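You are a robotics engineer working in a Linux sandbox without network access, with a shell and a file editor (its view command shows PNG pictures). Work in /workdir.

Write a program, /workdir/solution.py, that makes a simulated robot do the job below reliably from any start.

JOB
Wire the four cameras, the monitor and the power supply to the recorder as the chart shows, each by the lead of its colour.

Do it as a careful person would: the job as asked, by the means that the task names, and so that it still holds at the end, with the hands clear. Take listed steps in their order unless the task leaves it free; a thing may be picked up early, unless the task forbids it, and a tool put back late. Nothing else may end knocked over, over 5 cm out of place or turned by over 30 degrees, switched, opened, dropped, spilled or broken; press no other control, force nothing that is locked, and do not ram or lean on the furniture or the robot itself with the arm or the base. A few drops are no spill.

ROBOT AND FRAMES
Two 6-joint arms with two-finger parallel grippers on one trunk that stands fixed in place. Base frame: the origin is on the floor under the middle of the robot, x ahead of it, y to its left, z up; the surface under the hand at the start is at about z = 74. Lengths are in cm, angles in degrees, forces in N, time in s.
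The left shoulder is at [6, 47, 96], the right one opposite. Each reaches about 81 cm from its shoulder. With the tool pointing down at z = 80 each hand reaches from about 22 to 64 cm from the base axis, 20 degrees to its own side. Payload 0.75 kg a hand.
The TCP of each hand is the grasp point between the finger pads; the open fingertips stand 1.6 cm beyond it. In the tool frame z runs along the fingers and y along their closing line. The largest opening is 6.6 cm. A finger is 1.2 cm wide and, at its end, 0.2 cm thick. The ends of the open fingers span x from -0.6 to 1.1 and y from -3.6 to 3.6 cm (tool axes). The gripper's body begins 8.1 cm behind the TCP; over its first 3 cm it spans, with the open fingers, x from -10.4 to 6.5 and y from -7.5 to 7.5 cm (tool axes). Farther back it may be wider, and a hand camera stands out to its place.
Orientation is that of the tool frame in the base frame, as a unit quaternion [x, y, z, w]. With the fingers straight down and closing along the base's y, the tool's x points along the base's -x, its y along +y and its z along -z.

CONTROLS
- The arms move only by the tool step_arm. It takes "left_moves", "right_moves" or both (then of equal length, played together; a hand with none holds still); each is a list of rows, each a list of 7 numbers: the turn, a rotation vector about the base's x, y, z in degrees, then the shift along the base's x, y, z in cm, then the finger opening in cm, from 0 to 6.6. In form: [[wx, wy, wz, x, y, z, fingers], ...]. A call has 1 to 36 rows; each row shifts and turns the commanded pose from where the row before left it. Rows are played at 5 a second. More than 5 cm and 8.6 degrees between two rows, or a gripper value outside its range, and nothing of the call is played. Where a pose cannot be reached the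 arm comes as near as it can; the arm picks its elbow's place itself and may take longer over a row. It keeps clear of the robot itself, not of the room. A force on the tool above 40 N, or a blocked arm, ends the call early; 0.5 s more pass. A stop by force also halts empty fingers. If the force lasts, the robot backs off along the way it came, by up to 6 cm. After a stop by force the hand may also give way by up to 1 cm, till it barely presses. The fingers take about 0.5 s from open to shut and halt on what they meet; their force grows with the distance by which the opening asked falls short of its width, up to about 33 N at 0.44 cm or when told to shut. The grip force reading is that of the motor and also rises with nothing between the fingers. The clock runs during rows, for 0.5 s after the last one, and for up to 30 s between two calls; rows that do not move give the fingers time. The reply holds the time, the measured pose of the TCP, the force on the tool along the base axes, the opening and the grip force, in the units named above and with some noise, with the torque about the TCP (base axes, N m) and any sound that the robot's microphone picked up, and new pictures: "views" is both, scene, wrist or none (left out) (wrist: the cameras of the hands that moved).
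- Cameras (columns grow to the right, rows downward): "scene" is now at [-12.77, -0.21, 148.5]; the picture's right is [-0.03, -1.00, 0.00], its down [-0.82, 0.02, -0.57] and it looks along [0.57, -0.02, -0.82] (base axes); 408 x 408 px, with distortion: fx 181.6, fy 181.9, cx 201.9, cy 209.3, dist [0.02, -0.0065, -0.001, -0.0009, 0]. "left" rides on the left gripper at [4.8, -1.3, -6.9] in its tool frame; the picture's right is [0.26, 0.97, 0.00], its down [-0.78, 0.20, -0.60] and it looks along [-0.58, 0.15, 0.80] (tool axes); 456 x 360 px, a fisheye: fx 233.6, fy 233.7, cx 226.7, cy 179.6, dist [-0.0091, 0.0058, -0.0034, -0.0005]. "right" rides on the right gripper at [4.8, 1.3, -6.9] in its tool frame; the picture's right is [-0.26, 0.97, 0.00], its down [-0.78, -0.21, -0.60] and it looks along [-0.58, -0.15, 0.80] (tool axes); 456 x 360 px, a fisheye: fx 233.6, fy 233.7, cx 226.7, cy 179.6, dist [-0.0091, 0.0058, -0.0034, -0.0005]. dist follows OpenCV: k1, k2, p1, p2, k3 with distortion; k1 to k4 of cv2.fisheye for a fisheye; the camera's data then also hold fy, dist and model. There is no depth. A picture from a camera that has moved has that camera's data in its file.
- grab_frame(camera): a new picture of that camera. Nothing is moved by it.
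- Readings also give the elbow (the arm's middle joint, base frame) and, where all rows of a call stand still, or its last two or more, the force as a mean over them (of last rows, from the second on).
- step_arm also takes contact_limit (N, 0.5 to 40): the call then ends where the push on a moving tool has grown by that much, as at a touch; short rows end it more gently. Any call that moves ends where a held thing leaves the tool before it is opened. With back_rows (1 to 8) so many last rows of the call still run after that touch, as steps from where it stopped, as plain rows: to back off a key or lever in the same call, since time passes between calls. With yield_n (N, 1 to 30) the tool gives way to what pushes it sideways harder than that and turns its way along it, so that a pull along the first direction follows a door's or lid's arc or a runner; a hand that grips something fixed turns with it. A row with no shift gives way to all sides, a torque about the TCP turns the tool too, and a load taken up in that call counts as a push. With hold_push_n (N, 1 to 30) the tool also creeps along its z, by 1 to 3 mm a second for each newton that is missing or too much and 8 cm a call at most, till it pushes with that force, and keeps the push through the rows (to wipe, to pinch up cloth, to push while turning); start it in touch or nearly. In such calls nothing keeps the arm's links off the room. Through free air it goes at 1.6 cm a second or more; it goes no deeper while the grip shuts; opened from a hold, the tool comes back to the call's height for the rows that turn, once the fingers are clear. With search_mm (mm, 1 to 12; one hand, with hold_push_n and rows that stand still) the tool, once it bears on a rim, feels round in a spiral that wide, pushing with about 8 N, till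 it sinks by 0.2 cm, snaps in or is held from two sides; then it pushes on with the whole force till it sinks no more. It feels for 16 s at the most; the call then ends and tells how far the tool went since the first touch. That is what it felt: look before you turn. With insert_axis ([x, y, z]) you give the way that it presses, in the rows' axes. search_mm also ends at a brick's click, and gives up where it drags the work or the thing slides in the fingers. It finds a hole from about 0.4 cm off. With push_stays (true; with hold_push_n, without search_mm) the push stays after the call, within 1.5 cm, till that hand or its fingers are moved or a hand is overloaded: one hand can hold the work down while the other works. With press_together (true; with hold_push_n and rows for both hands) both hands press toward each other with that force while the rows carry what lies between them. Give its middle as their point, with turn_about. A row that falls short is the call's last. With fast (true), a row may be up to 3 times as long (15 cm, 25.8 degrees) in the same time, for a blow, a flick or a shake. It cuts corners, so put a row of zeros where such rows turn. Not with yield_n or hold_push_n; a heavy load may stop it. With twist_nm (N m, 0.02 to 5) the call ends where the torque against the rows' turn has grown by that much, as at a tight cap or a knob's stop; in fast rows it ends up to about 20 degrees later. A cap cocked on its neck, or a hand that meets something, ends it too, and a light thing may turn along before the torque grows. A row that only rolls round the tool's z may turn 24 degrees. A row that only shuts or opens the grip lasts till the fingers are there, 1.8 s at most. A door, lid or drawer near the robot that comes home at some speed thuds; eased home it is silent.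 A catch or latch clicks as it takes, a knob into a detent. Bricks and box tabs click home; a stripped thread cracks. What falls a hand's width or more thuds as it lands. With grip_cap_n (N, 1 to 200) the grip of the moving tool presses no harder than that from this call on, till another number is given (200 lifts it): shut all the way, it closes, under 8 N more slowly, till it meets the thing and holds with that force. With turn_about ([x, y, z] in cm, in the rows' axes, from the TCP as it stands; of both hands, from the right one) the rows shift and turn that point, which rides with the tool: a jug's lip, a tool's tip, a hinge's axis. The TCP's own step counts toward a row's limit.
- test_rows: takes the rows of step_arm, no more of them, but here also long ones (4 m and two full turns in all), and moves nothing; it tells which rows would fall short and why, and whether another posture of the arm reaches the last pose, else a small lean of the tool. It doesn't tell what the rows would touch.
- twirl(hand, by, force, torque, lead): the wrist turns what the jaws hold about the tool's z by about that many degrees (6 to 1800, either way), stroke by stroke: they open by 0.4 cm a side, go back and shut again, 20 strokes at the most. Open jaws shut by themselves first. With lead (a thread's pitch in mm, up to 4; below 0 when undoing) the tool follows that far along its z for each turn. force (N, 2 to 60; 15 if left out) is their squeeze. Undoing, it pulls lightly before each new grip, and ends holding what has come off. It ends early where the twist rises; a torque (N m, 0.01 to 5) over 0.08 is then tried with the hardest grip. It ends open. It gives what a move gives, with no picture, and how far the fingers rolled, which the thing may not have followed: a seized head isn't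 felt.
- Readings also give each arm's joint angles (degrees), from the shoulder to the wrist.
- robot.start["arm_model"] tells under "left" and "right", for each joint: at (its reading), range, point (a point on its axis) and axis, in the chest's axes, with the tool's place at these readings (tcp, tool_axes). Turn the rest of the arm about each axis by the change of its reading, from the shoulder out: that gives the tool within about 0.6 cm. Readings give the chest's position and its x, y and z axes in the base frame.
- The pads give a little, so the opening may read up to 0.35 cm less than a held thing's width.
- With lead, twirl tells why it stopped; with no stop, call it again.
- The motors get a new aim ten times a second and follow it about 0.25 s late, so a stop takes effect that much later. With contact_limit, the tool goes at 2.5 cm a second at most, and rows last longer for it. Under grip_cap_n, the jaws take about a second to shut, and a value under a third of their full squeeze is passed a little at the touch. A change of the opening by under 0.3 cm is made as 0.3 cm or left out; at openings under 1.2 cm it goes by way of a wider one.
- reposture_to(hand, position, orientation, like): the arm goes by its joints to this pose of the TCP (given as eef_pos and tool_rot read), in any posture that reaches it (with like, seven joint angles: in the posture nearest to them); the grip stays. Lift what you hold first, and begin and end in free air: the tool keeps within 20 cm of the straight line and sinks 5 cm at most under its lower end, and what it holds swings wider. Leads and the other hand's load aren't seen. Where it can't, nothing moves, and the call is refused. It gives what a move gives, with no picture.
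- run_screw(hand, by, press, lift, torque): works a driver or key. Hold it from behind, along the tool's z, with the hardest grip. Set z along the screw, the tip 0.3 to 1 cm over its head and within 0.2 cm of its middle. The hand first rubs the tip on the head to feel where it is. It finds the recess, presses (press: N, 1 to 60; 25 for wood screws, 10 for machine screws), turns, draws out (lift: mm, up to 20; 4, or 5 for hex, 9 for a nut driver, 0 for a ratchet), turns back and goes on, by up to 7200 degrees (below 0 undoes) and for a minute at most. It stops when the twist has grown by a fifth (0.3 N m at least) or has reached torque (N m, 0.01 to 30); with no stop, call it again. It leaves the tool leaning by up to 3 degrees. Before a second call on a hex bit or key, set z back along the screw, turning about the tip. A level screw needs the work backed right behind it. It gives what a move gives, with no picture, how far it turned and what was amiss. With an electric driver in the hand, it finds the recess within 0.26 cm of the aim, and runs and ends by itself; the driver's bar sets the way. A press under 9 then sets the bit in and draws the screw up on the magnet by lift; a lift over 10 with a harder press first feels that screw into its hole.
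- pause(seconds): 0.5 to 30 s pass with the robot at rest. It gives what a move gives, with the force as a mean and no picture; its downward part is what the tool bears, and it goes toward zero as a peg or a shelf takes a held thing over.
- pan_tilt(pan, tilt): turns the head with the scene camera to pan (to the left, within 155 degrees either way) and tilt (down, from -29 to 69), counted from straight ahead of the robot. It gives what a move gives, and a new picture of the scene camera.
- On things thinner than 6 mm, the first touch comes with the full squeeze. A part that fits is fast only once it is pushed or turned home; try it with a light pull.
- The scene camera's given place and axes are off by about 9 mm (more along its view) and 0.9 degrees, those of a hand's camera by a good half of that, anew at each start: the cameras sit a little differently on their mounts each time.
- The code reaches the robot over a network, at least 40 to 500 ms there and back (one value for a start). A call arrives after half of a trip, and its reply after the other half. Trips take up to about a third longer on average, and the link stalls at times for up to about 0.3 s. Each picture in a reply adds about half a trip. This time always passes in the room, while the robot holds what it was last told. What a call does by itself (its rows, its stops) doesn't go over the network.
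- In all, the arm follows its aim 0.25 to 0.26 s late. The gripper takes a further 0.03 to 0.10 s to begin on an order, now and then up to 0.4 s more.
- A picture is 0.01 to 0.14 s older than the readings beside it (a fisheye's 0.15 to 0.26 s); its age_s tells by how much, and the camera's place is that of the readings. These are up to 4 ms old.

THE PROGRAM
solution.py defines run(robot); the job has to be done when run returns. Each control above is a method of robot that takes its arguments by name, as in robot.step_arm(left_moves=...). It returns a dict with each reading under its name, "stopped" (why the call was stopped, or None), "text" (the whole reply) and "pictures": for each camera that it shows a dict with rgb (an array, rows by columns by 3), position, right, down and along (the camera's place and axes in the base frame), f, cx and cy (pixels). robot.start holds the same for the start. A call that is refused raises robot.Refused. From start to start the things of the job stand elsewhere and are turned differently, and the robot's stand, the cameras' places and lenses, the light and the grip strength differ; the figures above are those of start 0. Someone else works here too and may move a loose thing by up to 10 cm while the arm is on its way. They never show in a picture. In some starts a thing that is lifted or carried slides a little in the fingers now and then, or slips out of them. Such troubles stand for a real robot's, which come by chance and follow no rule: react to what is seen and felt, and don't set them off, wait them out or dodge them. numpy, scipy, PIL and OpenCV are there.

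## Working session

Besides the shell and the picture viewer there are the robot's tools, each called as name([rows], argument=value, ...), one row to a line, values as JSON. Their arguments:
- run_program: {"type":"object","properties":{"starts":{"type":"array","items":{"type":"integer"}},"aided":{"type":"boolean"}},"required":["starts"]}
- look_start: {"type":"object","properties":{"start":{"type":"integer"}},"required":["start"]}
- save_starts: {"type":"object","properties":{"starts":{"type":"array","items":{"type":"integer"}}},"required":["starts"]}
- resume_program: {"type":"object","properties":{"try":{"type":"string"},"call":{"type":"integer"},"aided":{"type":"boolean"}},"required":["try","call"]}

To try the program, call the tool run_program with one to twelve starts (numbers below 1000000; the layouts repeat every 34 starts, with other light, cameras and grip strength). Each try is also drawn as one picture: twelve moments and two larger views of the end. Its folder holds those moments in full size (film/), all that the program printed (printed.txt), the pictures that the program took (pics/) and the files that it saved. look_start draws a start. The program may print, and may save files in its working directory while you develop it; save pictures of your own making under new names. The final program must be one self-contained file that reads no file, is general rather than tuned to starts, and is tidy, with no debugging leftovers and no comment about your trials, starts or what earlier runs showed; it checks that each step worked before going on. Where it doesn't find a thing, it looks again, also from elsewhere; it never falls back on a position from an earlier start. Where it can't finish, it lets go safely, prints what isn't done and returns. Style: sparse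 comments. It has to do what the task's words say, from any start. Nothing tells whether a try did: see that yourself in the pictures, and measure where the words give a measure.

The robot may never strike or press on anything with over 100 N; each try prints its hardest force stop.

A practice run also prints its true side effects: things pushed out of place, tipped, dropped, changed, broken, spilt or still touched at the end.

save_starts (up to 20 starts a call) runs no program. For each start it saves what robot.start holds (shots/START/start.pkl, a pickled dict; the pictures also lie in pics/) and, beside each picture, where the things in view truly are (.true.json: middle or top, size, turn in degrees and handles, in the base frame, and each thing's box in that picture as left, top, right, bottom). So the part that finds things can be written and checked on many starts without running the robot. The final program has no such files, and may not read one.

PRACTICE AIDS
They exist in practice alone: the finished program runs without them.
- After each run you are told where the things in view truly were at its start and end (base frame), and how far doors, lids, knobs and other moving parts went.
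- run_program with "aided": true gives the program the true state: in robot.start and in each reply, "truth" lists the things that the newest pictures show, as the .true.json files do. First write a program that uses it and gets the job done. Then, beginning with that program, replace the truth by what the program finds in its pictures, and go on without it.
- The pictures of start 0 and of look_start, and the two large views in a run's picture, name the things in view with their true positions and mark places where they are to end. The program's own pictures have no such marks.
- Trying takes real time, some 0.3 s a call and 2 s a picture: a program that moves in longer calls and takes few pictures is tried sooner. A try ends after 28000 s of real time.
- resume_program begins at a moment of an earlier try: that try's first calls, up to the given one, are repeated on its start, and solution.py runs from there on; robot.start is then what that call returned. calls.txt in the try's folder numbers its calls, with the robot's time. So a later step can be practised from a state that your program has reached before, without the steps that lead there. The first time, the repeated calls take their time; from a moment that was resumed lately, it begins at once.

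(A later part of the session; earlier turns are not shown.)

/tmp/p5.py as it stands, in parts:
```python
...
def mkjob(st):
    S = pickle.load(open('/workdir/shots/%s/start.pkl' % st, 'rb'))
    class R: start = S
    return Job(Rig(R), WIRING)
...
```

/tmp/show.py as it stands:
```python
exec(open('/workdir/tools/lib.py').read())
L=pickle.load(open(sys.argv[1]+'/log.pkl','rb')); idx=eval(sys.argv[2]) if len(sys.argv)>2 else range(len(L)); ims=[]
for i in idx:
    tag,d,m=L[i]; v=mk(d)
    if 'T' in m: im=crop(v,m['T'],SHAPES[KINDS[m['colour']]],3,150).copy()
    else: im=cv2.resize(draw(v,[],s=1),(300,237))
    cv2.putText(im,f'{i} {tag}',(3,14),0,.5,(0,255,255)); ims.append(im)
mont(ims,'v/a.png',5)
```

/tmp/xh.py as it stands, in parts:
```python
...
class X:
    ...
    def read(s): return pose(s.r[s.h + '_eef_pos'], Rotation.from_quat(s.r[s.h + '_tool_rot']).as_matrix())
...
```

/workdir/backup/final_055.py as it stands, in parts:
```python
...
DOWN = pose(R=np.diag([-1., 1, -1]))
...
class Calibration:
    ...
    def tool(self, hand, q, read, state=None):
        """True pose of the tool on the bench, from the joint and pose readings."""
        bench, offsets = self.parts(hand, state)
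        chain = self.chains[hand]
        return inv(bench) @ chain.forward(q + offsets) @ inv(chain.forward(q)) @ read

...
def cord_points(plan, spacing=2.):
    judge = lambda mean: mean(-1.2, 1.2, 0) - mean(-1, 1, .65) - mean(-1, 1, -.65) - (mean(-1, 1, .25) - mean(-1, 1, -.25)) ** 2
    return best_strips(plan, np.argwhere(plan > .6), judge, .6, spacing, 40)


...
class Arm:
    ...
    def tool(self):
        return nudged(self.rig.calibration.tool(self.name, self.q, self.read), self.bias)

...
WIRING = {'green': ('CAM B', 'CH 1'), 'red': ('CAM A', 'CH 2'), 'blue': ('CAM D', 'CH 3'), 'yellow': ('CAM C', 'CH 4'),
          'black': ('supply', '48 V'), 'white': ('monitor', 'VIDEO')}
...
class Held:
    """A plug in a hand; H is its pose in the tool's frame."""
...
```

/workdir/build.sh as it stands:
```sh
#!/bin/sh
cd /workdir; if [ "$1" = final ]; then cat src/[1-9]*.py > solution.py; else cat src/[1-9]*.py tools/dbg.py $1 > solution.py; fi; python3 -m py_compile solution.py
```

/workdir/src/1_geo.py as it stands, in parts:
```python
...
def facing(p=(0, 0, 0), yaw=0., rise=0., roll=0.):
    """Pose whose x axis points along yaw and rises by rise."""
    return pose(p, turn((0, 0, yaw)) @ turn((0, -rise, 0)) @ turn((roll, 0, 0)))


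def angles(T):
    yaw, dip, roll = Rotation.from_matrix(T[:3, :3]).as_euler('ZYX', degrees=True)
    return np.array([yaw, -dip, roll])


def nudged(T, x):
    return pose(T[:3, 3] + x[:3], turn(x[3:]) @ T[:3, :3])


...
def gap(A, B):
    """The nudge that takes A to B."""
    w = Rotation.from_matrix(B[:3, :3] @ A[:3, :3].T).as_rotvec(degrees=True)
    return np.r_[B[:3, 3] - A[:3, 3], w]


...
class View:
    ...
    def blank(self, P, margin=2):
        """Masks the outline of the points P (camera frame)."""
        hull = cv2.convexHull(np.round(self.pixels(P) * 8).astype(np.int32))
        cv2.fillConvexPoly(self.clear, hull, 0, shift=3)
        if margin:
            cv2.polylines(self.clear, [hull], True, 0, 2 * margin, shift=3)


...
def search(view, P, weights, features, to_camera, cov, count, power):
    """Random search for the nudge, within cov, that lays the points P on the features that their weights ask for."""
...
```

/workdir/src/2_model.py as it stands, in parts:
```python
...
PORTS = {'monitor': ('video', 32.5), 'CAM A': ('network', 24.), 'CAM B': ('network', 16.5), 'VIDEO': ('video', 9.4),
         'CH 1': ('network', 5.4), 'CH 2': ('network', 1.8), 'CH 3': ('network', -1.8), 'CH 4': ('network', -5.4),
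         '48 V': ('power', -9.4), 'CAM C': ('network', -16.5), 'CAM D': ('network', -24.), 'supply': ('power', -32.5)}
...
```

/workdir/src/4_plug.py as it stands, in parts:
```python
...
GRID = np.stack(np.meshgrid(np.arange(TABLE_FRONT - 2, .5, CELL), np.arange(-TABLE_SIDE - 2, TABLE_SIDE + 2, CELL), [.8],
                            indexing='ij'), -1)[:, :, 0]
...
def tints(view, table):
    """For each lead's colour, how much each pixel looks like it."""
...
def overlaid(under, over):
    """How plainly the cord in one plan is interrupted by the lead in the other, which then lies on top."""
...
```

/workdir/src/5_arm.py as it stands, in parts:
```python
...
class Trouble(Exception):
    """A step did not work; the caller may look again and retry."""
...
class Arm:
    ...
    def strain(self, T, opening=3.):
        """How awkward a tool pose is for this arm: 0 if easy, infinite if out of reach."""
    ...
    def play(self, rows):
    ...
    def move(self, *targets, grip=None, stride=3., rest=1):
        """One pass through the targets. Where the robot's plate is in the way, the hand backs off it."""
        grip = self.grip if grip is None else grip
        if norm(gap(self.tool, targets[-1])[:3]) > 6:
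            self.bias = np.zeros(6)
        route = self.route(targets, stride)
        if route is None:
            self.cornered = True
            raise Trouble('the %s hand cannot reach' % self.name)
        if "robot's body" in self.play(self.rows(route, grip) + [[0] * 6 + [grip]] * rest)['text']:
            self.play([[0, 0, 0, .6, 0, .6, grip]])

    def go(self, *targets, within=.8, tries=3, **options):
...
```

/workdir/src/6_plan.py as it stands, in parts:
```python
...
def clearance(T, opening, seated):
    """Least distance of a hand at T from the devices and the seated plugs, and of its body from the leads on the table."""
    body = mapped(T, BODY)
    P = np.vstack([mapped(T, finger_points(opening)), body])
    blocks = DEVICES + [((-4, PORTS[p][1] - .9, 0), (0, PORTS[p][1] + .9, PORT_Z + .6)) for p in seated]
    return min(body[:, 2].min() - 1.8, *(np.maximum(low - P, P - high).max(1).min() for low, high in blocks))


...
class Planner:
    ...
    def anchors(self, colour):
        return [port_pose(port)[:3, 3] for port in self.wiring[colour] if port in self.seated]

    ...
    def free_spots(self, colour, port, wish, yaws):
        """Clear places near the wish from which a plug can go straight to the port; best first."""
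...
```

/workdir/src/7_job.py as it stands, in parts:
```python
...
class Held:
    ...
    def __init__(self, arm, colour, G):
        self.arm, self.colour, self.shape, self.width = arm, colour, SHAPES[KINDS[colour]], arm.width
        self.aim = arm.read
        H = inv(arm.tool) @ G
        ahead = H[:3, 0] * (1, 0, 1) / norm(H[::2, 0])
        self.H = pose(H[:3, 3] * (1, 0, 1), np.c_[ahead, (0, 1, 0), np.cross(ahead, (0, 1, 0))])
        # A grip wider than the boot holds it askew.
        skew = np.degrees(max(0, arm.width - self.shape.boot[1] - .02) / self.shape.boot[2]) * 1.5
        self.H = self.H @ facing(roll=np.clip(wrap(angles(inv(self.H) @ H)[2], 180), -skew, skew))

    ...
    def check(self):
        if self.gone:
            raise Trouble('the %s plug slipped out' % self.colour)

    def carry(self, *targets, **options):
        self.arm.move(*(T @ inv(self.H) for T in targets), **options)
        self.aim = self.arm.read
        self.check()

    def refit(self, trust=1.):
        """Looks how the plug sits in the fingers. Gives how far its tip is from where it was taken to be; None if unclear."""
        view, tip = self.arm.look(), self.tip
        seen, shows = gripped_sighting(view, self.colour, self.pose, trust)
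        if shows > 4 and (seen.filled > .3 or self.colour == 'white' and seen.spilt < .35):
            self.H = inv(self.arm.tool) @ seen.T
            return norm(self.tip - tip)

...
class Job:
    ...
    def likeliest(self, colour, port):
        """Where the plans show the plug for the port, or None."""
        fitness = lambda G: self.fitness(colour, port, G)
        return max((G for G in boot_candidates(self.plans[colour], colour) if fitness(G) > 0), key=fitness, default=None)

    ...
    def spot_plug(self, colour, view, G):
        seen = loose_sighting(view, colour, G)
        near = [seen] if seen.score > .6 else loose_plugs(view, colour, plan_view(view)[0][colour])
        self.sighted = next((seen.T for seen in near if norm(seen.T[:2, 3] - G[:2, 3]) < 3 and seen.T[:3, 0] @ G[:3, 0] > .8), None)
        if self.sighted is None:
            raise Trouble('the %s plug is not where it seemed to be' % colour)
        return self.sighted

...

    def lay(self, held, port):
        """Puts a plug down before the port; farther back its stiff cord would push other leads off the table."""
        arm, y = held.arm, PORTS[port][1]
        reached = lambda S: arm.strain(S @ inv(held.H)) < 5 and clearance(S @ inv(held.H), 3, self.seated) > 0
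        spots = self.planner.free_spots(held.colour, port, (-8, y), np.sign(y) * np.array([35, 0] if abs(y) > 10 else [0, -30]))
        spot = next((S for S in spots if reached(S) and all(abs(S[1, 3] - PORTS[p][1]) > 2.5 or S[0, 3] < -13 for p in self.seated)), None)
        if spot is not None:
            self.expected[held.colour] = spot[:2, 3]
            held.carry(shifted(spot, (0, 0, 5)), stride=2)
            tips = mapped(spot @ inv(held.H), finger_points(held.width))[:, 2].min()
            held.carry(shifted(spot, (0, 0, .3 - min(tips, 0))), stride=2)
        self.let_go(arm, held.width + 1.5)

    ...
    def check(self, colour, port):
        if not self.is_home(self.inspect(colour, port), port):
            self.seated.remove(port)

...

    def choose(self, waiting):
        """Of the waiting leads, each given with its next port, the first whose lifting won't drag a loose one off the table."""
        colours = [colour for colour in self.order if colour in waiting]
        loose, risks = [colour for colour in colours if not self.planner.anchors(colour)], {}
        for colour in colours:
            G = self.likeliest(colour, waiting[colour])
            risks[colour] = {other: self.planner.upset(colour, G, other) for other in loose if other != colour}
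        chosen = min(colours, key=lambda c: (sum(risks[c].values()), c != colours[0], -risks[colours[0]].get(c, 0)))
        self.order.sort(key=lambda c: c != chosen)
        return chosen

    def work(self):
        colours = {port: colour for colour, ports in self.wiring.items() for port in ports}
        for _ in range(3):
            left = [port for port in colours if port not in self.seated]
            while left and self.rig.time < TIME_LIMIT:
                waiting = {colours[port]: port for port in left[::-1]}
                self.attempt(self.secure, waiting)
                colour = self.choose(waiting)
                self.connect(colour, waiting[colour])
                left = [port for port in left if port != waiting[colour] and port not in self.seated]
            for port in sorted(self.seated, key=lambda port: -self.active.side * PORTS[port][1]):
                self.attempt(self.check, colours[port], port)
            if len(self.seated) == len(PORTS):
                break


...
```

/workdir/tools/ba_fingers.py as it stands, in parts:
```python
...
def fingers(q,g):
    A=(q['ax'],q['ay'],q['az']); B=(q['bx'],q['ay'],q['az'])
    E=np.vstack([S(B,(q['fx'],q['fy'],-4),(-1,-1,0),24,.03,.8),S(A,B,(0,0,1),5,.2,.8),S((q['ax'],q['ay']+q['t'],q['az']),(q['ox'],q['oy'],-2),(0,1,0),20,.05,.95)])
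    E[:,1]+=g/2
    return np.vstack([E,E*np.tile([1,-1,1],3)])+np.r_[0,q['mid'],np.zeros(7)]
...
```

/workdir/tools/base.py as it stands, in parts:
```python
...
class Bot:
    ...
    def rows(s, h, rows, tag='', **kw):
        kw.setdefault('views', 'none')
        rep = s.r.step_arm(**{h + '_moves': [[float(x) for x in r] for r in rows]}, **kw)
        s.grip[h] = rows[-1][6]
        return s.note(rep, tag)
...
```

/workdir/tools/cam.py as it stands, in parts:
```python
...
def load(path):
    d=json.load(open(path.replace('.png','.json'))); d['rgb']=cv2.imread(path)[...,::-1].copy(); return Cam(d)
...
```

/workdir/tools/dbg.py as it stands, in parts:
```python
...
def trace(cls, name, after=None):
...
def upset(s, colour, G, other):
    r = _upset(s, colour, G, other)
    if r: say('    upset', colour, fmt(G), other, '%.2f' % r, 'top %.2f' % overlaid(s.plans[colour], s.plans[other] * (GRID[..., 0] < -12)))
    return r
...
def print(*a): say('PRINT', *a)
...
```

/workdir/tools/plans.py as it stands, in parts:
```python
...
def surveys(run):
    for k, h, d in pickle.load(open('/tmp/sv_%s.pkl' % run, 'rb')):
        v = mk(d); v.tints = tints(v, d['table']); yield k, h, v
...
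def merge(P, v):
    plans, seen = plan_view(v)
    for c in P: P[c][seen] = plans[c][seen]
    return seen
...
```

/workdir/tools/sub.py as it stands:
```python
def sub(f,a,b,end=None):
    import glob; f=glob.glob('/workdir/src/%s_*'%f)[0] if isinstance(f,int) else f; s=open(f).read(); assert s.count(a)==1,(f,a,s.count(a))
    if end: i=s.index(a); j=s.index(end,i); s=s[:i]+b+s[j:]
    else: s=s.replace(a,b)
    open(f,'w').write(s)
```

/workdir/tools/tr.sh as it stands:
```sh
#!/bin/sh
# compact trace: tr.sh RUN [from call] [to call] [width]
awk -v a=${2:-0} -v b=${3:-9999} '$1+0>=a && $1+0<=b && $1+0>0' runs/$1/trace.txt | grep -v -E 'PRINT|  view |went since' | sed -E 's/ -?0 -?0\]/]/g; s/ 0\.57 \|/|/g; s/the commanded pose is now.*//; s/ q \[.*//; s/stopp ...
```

```bash
cd /workdir && grep -E 'upset|choose' runs/055_start142/trace.txt | head -52 | sed -E 's/ +/ /g; s/ 0.80 \|/ |/; s/ -0 0\]/]/; s/choose \(\) //' | cut -c1-100; grep -E 'heard' runs/055_start142/trace.txt | grep -v 'heard: snap' | cut -c1-120; for s in runs/05[35]_*; do echo $s $(grep -c 'pop' $s/trace.txt); done | tr '\n' ' '
```

```text
 20 34 upset yellow [-10.85 -14.40 | -100] black 0.90 top 0.00
 20 34 -> blue order blu yel bla red whi gre
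 49 83 upset blue [-13.70 14.10 | 100] black 0.67 top 0.67
 49 83 upset yellow [-11.75 -15.00 | -90] black 1.78 top 0.61
 49 83 upset black [-8.15 -33.00 | -80] yellow 0.56 top 0.56
 49 83 -> red order red blu yel bla whi gre
 76 125 upset blue [-13.70 14.10 | 90] black 0.60 top 0.60
 76 125 upset yellow [-11.75 -15.00 | -90] black 1.89 top 0.68
 76 125 upset black [-8.15 -33.00 | -80] yellow 0.61 top 0.61
 76 125 -> red order red blu yel bla whi gre
101 166 upset blue [-13.70 14.10 | 100] black 0.69 top 0.69
101 166 upset yellow [-11.75 -14.85 | -80] black 1.83 top 0.68
101 166 upset black [-8.15 -33.00 | -80] yellow 0.61 top 0.61
101 166 -> white order whi red blu yel bla gre
126 206 upset white [-21.50 -1.50 | -90] green 0.62 top 0.38
126 206 upset blue [-13.70 14.10 | 90] black 0.61 top 0.61
126 206 upset yellow [-11.75 -14.85 | -90] black 1.85 top 0.69
126 206 upset black [-8.15 -33.00 | -80] yellow 0.54 top 0.54
126 206 -> green order gre whi red blu yel bla
172 280 upset yellow [-11.75 -14.85 | -80] black 1.87 top 0.60
172 280 upset black [-8.15 -33.00 | -80] yellow 0.53 top 0.53
172 280 -> green order gre whi red blu yel bla
218 364 upset blue [-13.70 14.10 | 90] black 0.81 top 0.81
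218 364 upset yellow [-11.75 -15.00 | -90] black 1.80 top 0.73
218 364 upset black [-8.15 -33.00 | -80] yellow 0.67 top 0.67
218 364 -> white order whi gre red blu yel bla
250 421 upset yellow [-11.75 -14.85 | -80] black 1.94 top 0.71
250 421 upset black [-8.15 -33.00 | -80] yellow 0.53 top 0.53
250 421 -> blue order blu whi gre red yel bla
290 490 -> yellow order yel blu whi gre red bla
368 628 -> yellow order yel blu whi gre red bla
444 760 -> black order bla yel blu whi gre red
533 902 -> black order bla yel blu whi gre red
764 1261 -> black order bla yel blu whi gre red
795 1308 -> white order whi bla yel blu gre red
892 1504 -> white order whi bla yel blu gre red
1182 2168 -> red order red whi bla yel blu gre
266  454    . heard: pop, pop 
1092 1982    . heard: thud 
1210 2214    . heard: pop stopped in row 6 (left hand): the arm was blocked; the commanded pose is now the measured one
runs/053_start1 0 runs/053_start112 0 runs/053_start113 0 runs/053_start114 0 runs/053_start140 0 runs/053_start2 0 runs/053_start3 0 runs/053_start31 0 runs/055_start114 0 runs/055_start136 0 runs/055_start140 0 runs/055_start141 0 runs/055_start142 2 runs/055_start143 0 runs/055_start144 0 runs/055_start145 0 runs/055_start149 0 runs/055_start167 2 runs/055_start174 0 runs/055_start2 0 
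```

View /workdir/runs/055_start142/film.png

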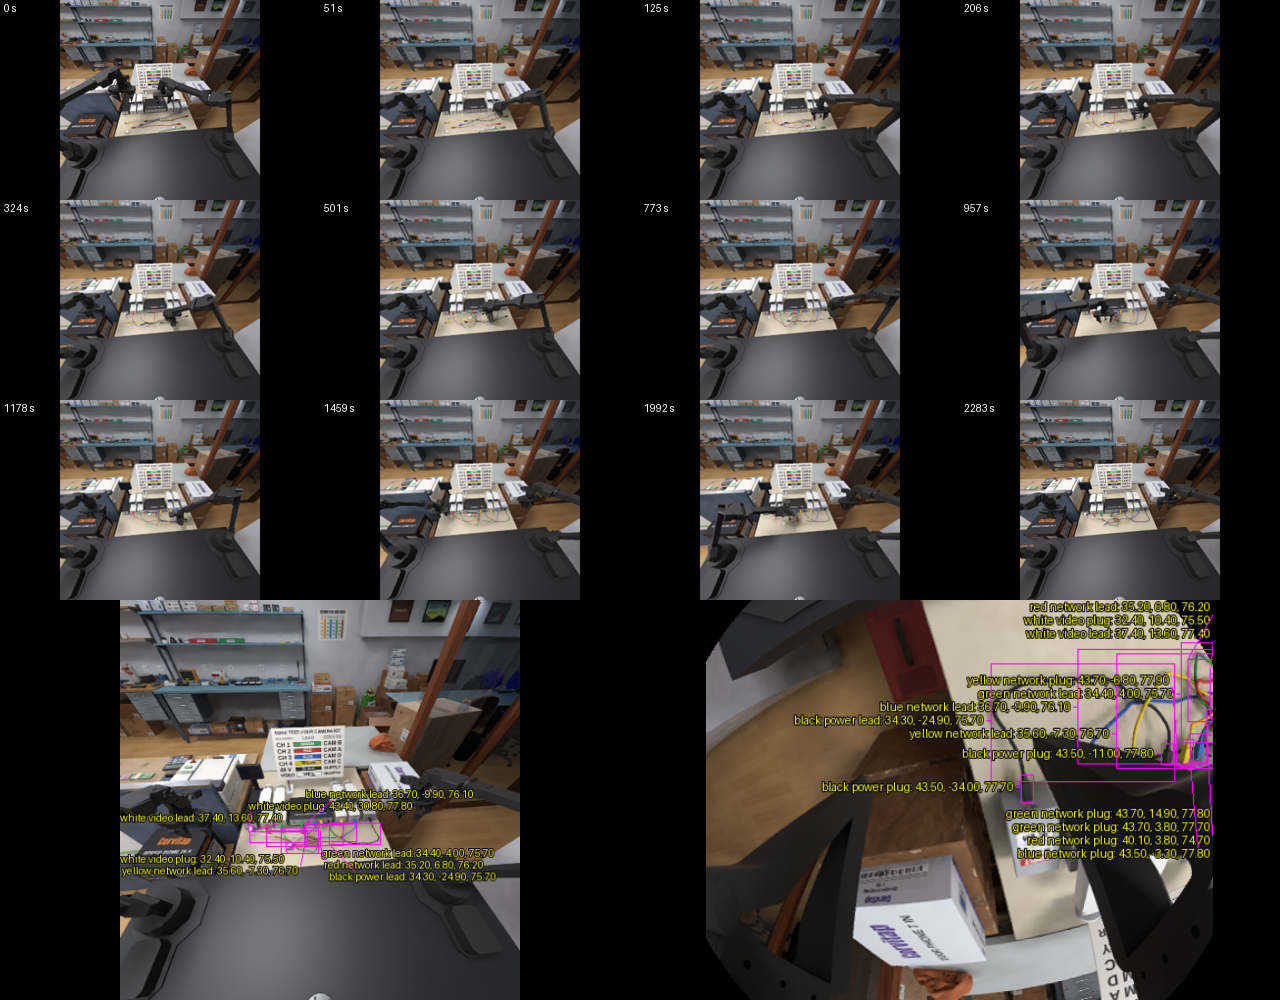

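```bash
cd /workdir && tools/tr.sh 055_start142 250 274 150 | grep -v -E 'upset|secure|choose|survey'; echo; grep -E '!!| shift |plug_in|pop' runs/055_start167/trace.txt | sed -E 's/^ *[0-9]+ +//; s/plug_in \(held [0-9.]+ (.*) (False|True)\) -> None/OK \1/; s/ -> None//; s/\(<[^)]*\)//; s/ +/ /g; s/ in the fingers//; s/ where it seemed to be/ there/' | cut -c1-90 | tr '\n' ';'; cat tools/show.py | head -20
```

```text
250 421 == advance blue CH 3 0
253 427 fit v63 blue [-13.60 13.95 0.48 | 92 -5 -3] 0.82 (m 0.82 f 0.83 s 0.00) true [-13. 14.2 0.5] 96 0
253 427 find (blue CH 3) -> ([-13.60 13.95 0.48 | 92 -5 -3] CH 3)
253 427 direct (CH 3 9) -> <right p35 l0 f0 s-0.3 o2.6>
256 435 fit v64 blue [-13.58 14.13 0.39 | 95 -1 -1] 0.80 (m 0.79 f 0.83 s 0.01) true [-13. 14.2 0.5] 96 0
259 440 fit v65 blue [-13.59 13.83 0.26 | 97 -15 -0] 0.80 (m 0.71 f 0.96 s 0.01) true [-13. 14.2 0.5] 96 0
261 446 take (<right p35 l-6 f0 s-0.3 o2.6> [-13.60 13.95 0.48 | 92 -5 -3] ) -> [-13.59 13.83 0.26 | 97 -15 -0] width 1.28 tool [-13.62 13.93 0.61 | 9
261 446 pick (<right p35 l-6 f0 s-0.3 o2.6>) -> held 1.28
262 449 . 15 (right hand): F passed its limit at 40 N (the readings are from after th
263 449 fit v66 blue [-9.96 5.39 7.08 | 42 8 -2] 0.84 (m 0.88 f 0.81 s 0.00 sh 0.50) shows 9.5 true [-9.2 5.7 7. ] 40 3
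263 449 fit_for (CH 3 ) -> True tip [-0.35 0.01 -0.17] rel [-1. 14. -1.]
265 452 fit v67 blue [-8.16 3.34 6.19 | 7 2 4] 0.76 (m 0.70 f 0.85 s 0.01 sh 0.48) shows 8.4 true [-7.2 3.5 6.1] 6 -3
266 454 . heard: pop, pop 
267 454 fit v68 blue [-7.18 -5.62 4.41 | -6 -15 -4] 0.76 (m 0.67 f 0.86 s 0.00 sh 0.49) shows 8.2 true [-6.3 -5.4 4.4] -5 -22
267 454 fit_for (CH 3 ) -> True tip [-0.42 0.04 -0.09] rel [-1. 13. -1.]
269 456 fit v69 blue [-3.31 -3.57 4.14 | -3 -2 -1] 0.71 (m 0.59 f 0.84 s 0.00 sh 0.46) shows 8.2 true [-2.5 -3.3 4.1] -4 -8
271 459 fit v70 blue [-9.32 -2.42 4.20 | -1 -15 -1] 0.72 (m 0.59 f 0.84 s 0.00 sh 0.46) shows 10.0 true [-8.4 -2.2 4.2] -2 -21
271 459 fit_for (CH 3 ) -> True tip [-0.38 0.04 -0.12] rel [-1. 13. -2.]
273 461 fit v71 blue [-4.65 -1.42 4.65 | 1 -1 0] 0.82 (m 0.82 f 0.84 s 0.01 sh 0.46) shows 9.3 true [-3.8 -1.2 4.7] 0 -6

52 shift (white None VIDEO);78 !! plug_in (held 1.89 monitor False) the white plug sits badly;129 OK monitor;152 !! shift (blue [-1.33 -30.22 0.61 | -94 -1 4] CAM D) the grip on the blue lead is 0.00;176 !! take there is no room for the hand;199 !! shift (blue [-1.22 -30.08 0.63 | -99 2 5] CAM D) the grip on the blue lead is 0.00 ;240 shift (blue [-1.17 -29.92 0.59 | -97 0 5] CAM D);281 OK CAM D;325 OK CH 3;374 OK supply;415 OK 48 V;462 OK CAM A;510 OK CH 2;560 OK CAM B;606 OK CH 1;647 !! pick (white [-13.23 3.48 0.70 | -56 -5 1] <left p12 l0 f0 s-0.3 o3.2>) the grip on ;675 shift (white [-13.56 2.51 0.42 | -74 -5 12] VIDEO);724 OK VIDEO;754 shift (yellow None CH 4);792 shift (yellow [-21.45 -5.68 0.56 | -107 -2 6] CAM C);833 OK CAM C;867 !! plug_in (held 1.29 CH 4 False) the yellow plug slipped out;884 !! take the yellow plug is not there;915 shift (yellow [-14.20 19.56 0.41 | 84 -5 -1] CH 4);940 . heard: pop stopped in row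 5 (left hand): the force on the tool passed its limit at 4;956 !! plug_in (held 1.28 CH 4 False) the yellow plug does not go into CH 4;991 !! plug_in (held 1.30 CH 4 False) the yellow plug sits badly;994 !! lay (held 1.30 CH 4) the yellow plug slipped out;1029 shift (yellow [-7.84 -1.40 3.00 | -23 3 -70] CH 4);1042 !! take the yellow plug is not there;1116 OK CH 4;1189 !! pick (white [-8.40 6.67 1.39 | 60 7 22] <left p20 l0 f0 s-0.3 o3.2>) the grip on t;1246 OK VIDEO;1304 . heard: pop ;1308 !! plug_in (held 1.91 monitor True) the white plug sits badly;1356 OK monitor;# show.py RUN "view numbers" [scale: whole pictures]
exec(open('/workdir/tools/lib.py').read())
ims=[]; full=len(sys.argv)>3
for run,idx in zip(sys.argv[1].split(','),sys.argv[2].split(';')):
  L=pickle.load(open('runs/'+run+'/log.pkl','rb'))
  for i in eval(idx):
    e=L[i]; v=mk(e['view'])
    if e['fits'] and not full:
        c,g,sd,T,sc=max(e['fits'],key=lambda f:f[4]); im=crop(v,T,SHAPES[KINDS[c]],3,150,gamma=.55)[::-1,::-1].copy()
    else: im=draw(v,[],s=float(sys.argv[3]) if full else .66,gamma=.8)[::-1,::-1].copy()
    cv2.putText(im,f'{run[9:]} v{i} n{e["n"]}',(3,14),0,.5,(0,255,255)); ims.append(im)
mont(ims,'v/a.png',max(1,int(1500//ims[0].shape[1])))
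```

```bash
cd /workdir
python3 - <<'EOF'
import glob,re
for f in sorted(glob.glob('/workdir/runs/0[345]*/trace.txt')):
    r=f.split('/')[-2]
    if r[:3] not in ('037','038','040','046','053','055'): continue
    L=open(f).read().split('\n'); out=[]
    for i,l in enumerate(L):
        if ' pick (' in l and 'held' in l and '!!' not in l and i+1<len(L) and ('passed its limit' in L[i+1] or 'pop' in L[i+1] or 'blocked' in L[i+1]):
            nxt=next((m for m in L[i:] if 'plug_in' in m),'')
            out.append('%s:%s%s->%s'%(l.split()[1],l.split('(')[1].split()[0],'+pop' if 'pop' in L[i+1] else '', 'ok' if '!!' not in nxt else nxt.split('plug ')[-1][:10]))
    pops=[l.split()[1] for l in L if 'pop' in l]
    if out or pops: print(r,out,'pops',pops)
EOF
```

```text
037_start0 [] pops ['796']
037_start7 ['379:yellow->sits badly'] pops []
038_start1 ['184:black->sits badly'] pops ['861']
038_start14 ['317:yellow->does not g'] pops []
038_start2 [] pops ['852']
040_start18 ['532:red->sits badly', '673:red->does not g'] pops ['698']
040_start31 ['290:blue->slipped ou', '695:yellow->ok'] pops ['702', '1125']
046_start0 ['503:red->does not g'] pops ['572']
053_start114 ['1846:green->does not g', '1948:green->sits badly'] pops []
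053_start3 ['489:red->sits badly'] pops []
055_start142 ['446:blue->ok', '922:black->sits badly', '979:black->does not g'] pops ['454', '2214']
055_start167 ['934:yellow->does not g'] pops ['940', '1304']
```

```bash
cd /workdir && python3 - <<'EOF'
import glob,re
for f in sorted(glob.glob('/workdir/runs/0[345]*/trace.txt')):
    r=f.split('/')[-2]
    if r[:3] not in ('037','038','040','046','053','055') or r.endswith('114'): continue
    L=open(f).read().split('\n')
    for i,l in enumerate(L):
        if ' pick (' in l and 'held' in l and '!!' not in l and i+1<len(L) and ('passed its limit' in L[i+1] or 'pop' in L[i+1] or 'blocked' in L[i+1]):
            ev=[]
            xy=lambda m: '(%.0f,%.0f)'%tuple(map(float,re.search(r'\[([-\d.]+) ([-\d.]+)',m).groups()))
            for m in L[i:]:
                if 'passed its limit' in m or 'blocked' in m: ev.append('F')
                if 'pop' in m: ev.append('POP')
                if ' pick (' in m and '!!' not in m: ev.append('pick'+xy(m))
                if 'shows' in m and ev[-1]=='F': ev.append(xy(m))
                if ' lay (' in m: ev.append('lay')
                if ' shift (' in m and '!!' not in m: ev.append('shift')
                if '!!' in m: ev.append('!'+m.split()[-1])
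                if 'plug_in' in m and '!!' not in m: ev.append('OK %s +%ds'%(m.split('(')[1].split(' ',2)[2][:5],int(m.split()[1])-int(l.split()[1]))); break
            print(r[:3]+r[9:],' '.join(ev)[:330])
EOF
```

```text
0377 pick(-12,13) F (-9,-3) F (-8,-4) !fingers F lay pick(-8,-4) F F F OK CH 4  +77s
0381 pick(-9,-16) F (-9,-26) F (-5,-27) F (-9,-26) !fingers F lay F pick(-11,-34) !fingers lay shift pick(-7,-31) F F F (-9,-32) OK suppl +145s
03814 pick(-14,21) F (-12,1) F (-11,-2) F (-10,-2) F !4 lay pick(-7,-1) OK CH 4  +71s
04018 pick(-14,-14) F (-12,-6) !fingers F F lay !be shift !be pick(-10,-10) F (-10,-7) F (-9,-6) F (-9,-6) F (-9,-6) F (-9,-6) F (-9,-5) F POP !2 F F lay F F shift F !be shift F pick(-20,31) OK monit +320s
04018 pick(-10,-10) F (-10,-7) F (-9,-6) F (-9,-6) F (-9,-6) F (-9,-6) F (-9,-5) F POP !2 F F lay F F shift F !be shift F pick(-20,31) OK monit +179s
04031 pick(-7,10) F !out pick(-4,5) OK CH 3  +53s
04031 pick(-12,14) F (-5,3) POP F F OK CH 4  +28s
0460 pick(-10,-12) F (-5,-6) F (-5,-6) F (-5,-6) F (-5,-6) F (-5,-6) F (-5,-6) F (-5,-6) F (-5,-6) F !2 lay !out F pick(-5,-9) F (-4,-4) F POP !out shift pick(-10,-6) F OK CH 2  +135s
0533 pick(-16,19) F (-9,24) !fingers lay F pick(-8,29) OK CAM A +81s
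055142 pick(-14,14) F (-10,5) POP F F F F OK CH 3  +35s
055142 pick(-9,3) F (-10,-3) !fingers F F lay pick(-10,1) F (-10,-2) F (-8,-4) F (-7,-4) F (-7,-4) F !V F F lay F F F shift F !be !be F shift shift pick(-10,-4) !out pick(-10,-5) F F F OK 48 V  +377s
055142 pick(-10,1) F (-10,-2) F (-8,-4) F (-7,-4) F (-7,-4) F !V F F lay F F F shift F !be !be F shift shift pick(-10,-4) !out pick(-10,-5) F F F OK 48 V  +320s
055167 pick(-12,17) F (-4,4) F POP F (-4,3) F (-3,3) F (-4,3) F (-3,3) F (-3,3) F (-3,3) F !4 F F lay pick(-9,5) !fingers F F lay !out shift !be pick(-12,7) F F F F F F F F (-9,-5) F OK CH 4  +182s
```

```bash
cd /workdir && python3 - <<'EOF'
exec(open('tools/sub.py').read())
sub(5, '''        """One pass through the targets. Where the robot's plate is in the way, the hand backs off it."""''', '''        """One pass through the targets; gives whether nothing stopped it. Where the robot's plate is in the way, the hand backs off."""''')
sub(5, '''        if "robot's body" in self.play(self.rows(route, grip) + [[0] * 6 + [grip]] * rest)['text']:
            self.play([[0, 0, 0, .6, 0, .6, grip]])
''', '''        reply = self.play(self.rows(route, grip) + [[0] * 6 + [grip]] * rest)
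        if "robot's body" in reply['text']:
            self.play([[0, 0, 0, .6, 0, .6, grip]])
        return not reply['stopped']
''')
sub(7, '''        self.aim = arm.read
        H = inv''', '''        self.aim, self.origin, self.caught = arm.read, G, False
        H = inv''')
sub(7, '''        self.arm.move(*(T @ inv(self.H) for T in targets), **options)
        self.aim = self.arm.read
        self.check()
''', '''        self.caught = not self.arm.move(*(T @ inv(self.H) for T in targets), **options)
        self.aim = self.arm.read
        self.check()
        if self.caught:
            raise Trouble('the %s lead is caught' % self.colour)

    def way_back(self, share):
        """A pose on the table, that share of the way back to where the plug was taken."""
        T = nudged(self.pose, share * gap(self.pose, self.origin))
        return facing((min(T[0, 3], -7), T[1, 3], .8), angles(T)[0])
''')
s=open('src/7_job.py').read()
a=s.index('    def lay(self'); b=s.index('        if spot is not None:\n            self.expected[held.colour]')
s=s[:a]+'''    def lay(self, held, port):
        """Puts a plug down before the port; farther back its stiff cord would push other leads off the table."""
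        arm, y = held.arm, PORTS[port][1]
        if held.caught:
            # Pulling on would draw other plugs out; letting go frees a cord that hangs on the fingers.
            spots = map(held.way_back, (.15, .4, .7))
        else:
            spots = self.planner.free_spots(held.colour, port, (-8, y), np.sign(y) * np.array([35, 0] if abs(y) > 10 else [0, -30]))
            spots = (S for S in spots if S[0, 3] < -13 or all(abs(S[1, 3] - PORTS[p][1]) > 2.5 for p in self.seated))
        spot = next((S for S in spots if arm.strain(S @ inv(held.H)) < 5 and clearance(S @ inv(held.H), 3, self.seated) > 0), None)
'''+s[b:]
a=s.index('    def choose(self'); b=s.index('    def work(self')
s=s[:a]+'''    def choose(self, waiting):
        """The next of the waiting leads, each given with its next port, or the loose lead that it would drag off the table."""
        colours = [colour for colour in self.order if colour in waiting]
        colour, loose, risks = colours[0], [c for c in colours if not self.planner.anchors(c)], {}
        while colour not in risks:
            G = self.likeliest(colour, waiting[colour])
            upsets = {other: self.planner.upset(colour, G, other) for other in loose if other != colour}
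            risks[colour] = sum(upsets.values())
            colour = max(upsets, key=upsets.get) if risks[colour] else colour
        chosen = min(risks, key=risks.get)
        self.order.sort(key=lambda c: c != chosen)
        return chosen

'''+s[b:]
open('src/7_job.py','w').write(s)
sub(6, "(GRID[..., 0] < -12)", "(GRID[..., 0] < -15)")
EOF
sed -i 's/GRID\[..., 0\] < -12/GRID[..., 0] < -15/' tools/dbg.py
for r in 053_start112 053_start113 055_start140 055_start167 053_start31; do echo "-- $r"; python3 - $r <<'EOF'
import sys,re
L=open('/workdir/runs/%s/trace.txt'%sys.argv[1]).read().split('\n'); ups=[]; first=None; done={}
for l in L:
    if ' secure ' in l: order=l.split('order ')[1].split(); ups=[]
    if ' upset ' in l: ups.append(re.sub(r' 0.80 \|| -?0 0\]| +(?= )','',l[13:]))
    if ' choose ' in l:
        c=l.split('-> ')[1][:3]; first=next(o for o in order if done.get(o,0)<2 or o==c); done[c]=done.get(c,0)+1
        if c!=first: print(l.split()[1],first,'->',c,[u for u in ups if u.split()[1][:3]==first])
EOF
done; cat /tmp/p5.py | head -30; cat tools/plans.py | head -40
```

```text
-- 053_start112
435 blu -> whi ['upset blue [-21.05 -26.55 -90 white 0.88 top 0.88']
-- 053_start113
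298 bla -> whi ['upset black [-13.55 -31.95 -100 white 0.73 top 0.73']
-- 055_start140
84 bla -> blu ['upset black None blue 0.69 top 0.69']
321 red -> whi ['upset red [-16.40 23.55 80 white 0.60 top 0.60']
369 whi -> red ['upset white [-21.05 -2.25 -90 red 1.58 top 0.06']
466 red -> gre ['upset red [-22.85 -9.15 -100 green 1.11 top 0.00']
-- 055_start167
137 whi -> blu ['upset white [-20.15 -3.30 -100 yellow 0.55 top 0.55']
334 whi -> bla ['upset white [-20.15 -3.30 -100 yellow 0.54 top 0.54']
424 whi -> red ['upset white [-20.15 -3.30 -100 yellow 0.53 top 0.53']
518 whi -> gre ['upset white [-20.60 -1.95 -90 yellow 1.25 top 0.53', 'upset white [-20.60 -1.95 -90 green 0.53 top 0.53']
-- 053_start31
156 whi -> yel ['upset white [-20.15 -3.75 -100 yellow 0.70 top 0.70']
294 whi -> gre ['upset white [-22.25 -1.05 -110 green 0.69 top 0.00']
exec(open('/workdir/tools/plans.py').read())
def mkjob(st):
    S = pickle.load(open('/workdir/shots/%s/start.pkl' % st, 'rb'))
    class R: start = S
    return Job(Rig(R), WIRING)
def f(T): return '[%.1f %.1f %.1f | %.0f %.0f %.0f]'%(*T[:3,3],*angles(T))
def g(x): return x and '<%s p%d l%d f%d s%.1f w%.1f>' % (x.arm.name, x.pitch, x.lean, x.flip, x.slide, x.width)
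if __name__=='__main__':
  for st in (113,7):
    J=mkjob(st); P=J.planner
    for G,roll in ((facing((-26.2,8.6,1.6),30,35),0),(facing((-26.2,8.6,.6),30,0),0),(facing((-23.5,15.4,.6),36),90),(facing((-21,17.6,.6),2),90),(facing((-23.7,-2.3,.6),-40),0),(facing((-23.7,-12.3,.6),10),90),(facing((-12.4,-6,.6),-16),0)):
        t=time.time(); d=P.direct('green',G,'CAM B'); r=P.relocation('green',G,'CAM B',roll,True)
        print(st,f(G),roll,'direct',g(d),'| reloc',r and (g(r[0]),f(r[2]),r[3]),'%.1fs'%(time.time()-t))
exec(open('/workdir/tools/lib.py').read())
PAINT = {'green': (0, 200, 0), 'red': (0, 0, 255), 'blue': (255, 90, 0), 'yellow': (0, 220, 255), 'white': (255, 255, 255), 'black': (0, 0, 0)}
def surveys(run):
    for k, h, d in pickle.load(open('/tmp/sv_%s.pkl' % run, 'rb')):
        v = mk(d); v.tints = tints(v, d['table']); yield k, h, v
def blank(): return {c: np.zeros(GRID.shape[:2], np.float32) for c in WIRING}
def merge(P, v):
    plans, seen = plan_view(v)
    for c in P: P[c][seen] = plans[c][seen]
    return seen
def paint(P, seen=None, text='', s=1):
    im = np.full(GRID.shape, 130.)
    if seen is not None: im[~seen] = 90
    for c in P: im += (np.array(PAINT[c]) - im) * P[c][..., None]
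    im = cv2.resize(np.ascontiguousarray(im[::-1, ::-1]).astype(np.uint8), None, fx=s, fy=s, interpolation=cv2.INTER_NEAREST)
    im = np.pad(im, ((30, 2), (2, 2), (0, 0)))
    for i, t in enumerate(text.split('\n')): cv2.putText(im, t, (4, 12 + 14 * i), 0, .42, (0, 255, 255), 1)
    return im
```

```bash
cd /workdir && cat > /tmp/p7.py <<'EOF'
exec(open('/tmp/p5.py').read().split("if __name__")[0])
for run in ('038_start6','037_start10','037_start13','038_start4','038_start1','040_start18','038_start14'):
    J=mkjob(run.split('start')[1]); S=list(itertools.islice(surveys(run),4))
    for k,h,v in S[:3]: merge(J.plans,v)
    nearness = lambda colour: max((C[0, 3] for C in cord_points(J.plans[colour])), default=-30)
    J.order=sorted(WIRING,key=nearness,reverse=True); o=list(J.order); w={c:WIRING[c][0] for c in WIRING}; out=[]
    while w: c=J.choose(w); out.append(c[:3]); del w[c]; J.plans[c][:]=0
    print(run,[c[:3] for c in o],out)
arm=J.rig.arms[0]; arm.width=1.28
h=Held(arm,'blue',arm.tool@DOWN); h.origin=facing((-13.6,14,.5),97,-10,3); print(f(h.pose),[f(h.way_back(s)) for s in (.15,.4,.7)])
EOF
python3 /tmp/p7.py && ./build.sh && rm -rf backup/src_056 && cp -r src backup/src_056
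```

```text
038_start6 ['blu', 'yel', 'bla', 'red', 'whi', 'gre'] ['blu', 'yel', 'bla', 'red', 'whi', 'gre']
037_start10 ['bla', 'yel', 'red', 'blu', 'whi', 'gre'] ['bla', 'yel', 'red', 'whi', 'blu', 'gre']
037_start13 ['yel', 'bla', 'blu', 'whi', 'red', 'gre'] ['yel', 'bla', 'blu', 'whi', 'red', 'gre']
038_start4 ['bla', 'yel', 'blu', 'red', 'whi', 'gre'] ['bla', 'yel', 'blu', 'red', 'whi', 'gre']
038_start1 ['yel', 'bla', 'blu', 'red', 'whi', 'gre'] ['yel', 'bla', 'blu', 'red', 'whi', 'gre']
040_start18 ['bla', 'yel', 'blu', 'red', 'whi', 'gre'] ['bla', 'yel', 'blu', 'red', 'whi', 'gre']
038_start14 ['yel', 'red', 'bla', 'blu', 'whi', 'gre'] ['yel', 'red', 'bla', 'blu', 'whi', 'gre']
[-18.3 21.6 36.1 | -0 -1 1] ['[-17.6 20.5 0.8 | 14 -0 0]', '[-16.4 18.6 0.8 | 38 -0 0]', '[-15.0 16.3 0.8 | 68 -0 0]']
```

```bash
cd /workdir && cat > /tmp/p8.py <<'EOF'
exec(open('/tmp/p5.py').read().split("if __name__")[0])
for run in ('038_start4','037_start4'):
    P=blank(); out=[]
    for k,h,v in itertools.islice(surveys(run),14):
        merge(P,v); out.append('%.2f/%.2f'%tuple(overlaid(P['red'],P['white']*(GRID[...,0]<x)) for x in (-12,-15)))
    print(run,*out)
for run,a,b in (('055_start140','red','white'),('055_start174','red','white')):
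    L=pickle.load(open('runs/%s/log.pkl'%run,'rb')); P=blank(); out=[]
    for e in L:
        if e['n']>200: break
        if e['width']>6 and e['view']['T'][2,3]>20:
            v=mk(e['view']); v.tints=tints(v,e['view']['table']); merge(P,v); out.append('%.2f/%.2f'%tuple(overlaid(P[a],P[b]*(GRID[...,0]<x)) for x in (-12,-15)))
    print(run,*out[-8:])
EOF
python3 /tmp/p8.py; grep -E 'choose' runs/055_start174/trace.txt | awk '{printf "%s ", $6}'
```

```text
038_start4 0.68/0.68 0.70/0.70 0.21/0.21 0.56/0.56 0.56/0.56 0.66/0.66 0.79/0.79 0.74/0.74 0.74/0.74 0.68/0.68 0.79/0.79 0.89/0.89 0.89/0.89 0.90/0.90
037_start4 0.69/0.69 0.69/0.69 0.06/0.06 0.36/0.36 0.36/0.36 0.64/0.64 0.68/0.68 0.67/0.67 0.63/0.63 0.59/0.59 0.79/0.79 0.84/0.84 0.67/0.67 0.70/0.70
055_start140 0.53/0.53 0.86/0.86 0.70/0.70 0.53/0.53 0.69/0.69 0.67/0.67 0.60/0.60 0.59/0.59
055_start174 0.70/0.70 0.70/0.70 0.67/0.67 0.74/0.74 0.57/0.57 0.80/0.80 0.74/0.74 0.91/0.91
black black yellow blue blue yellow white red green green red white 
```

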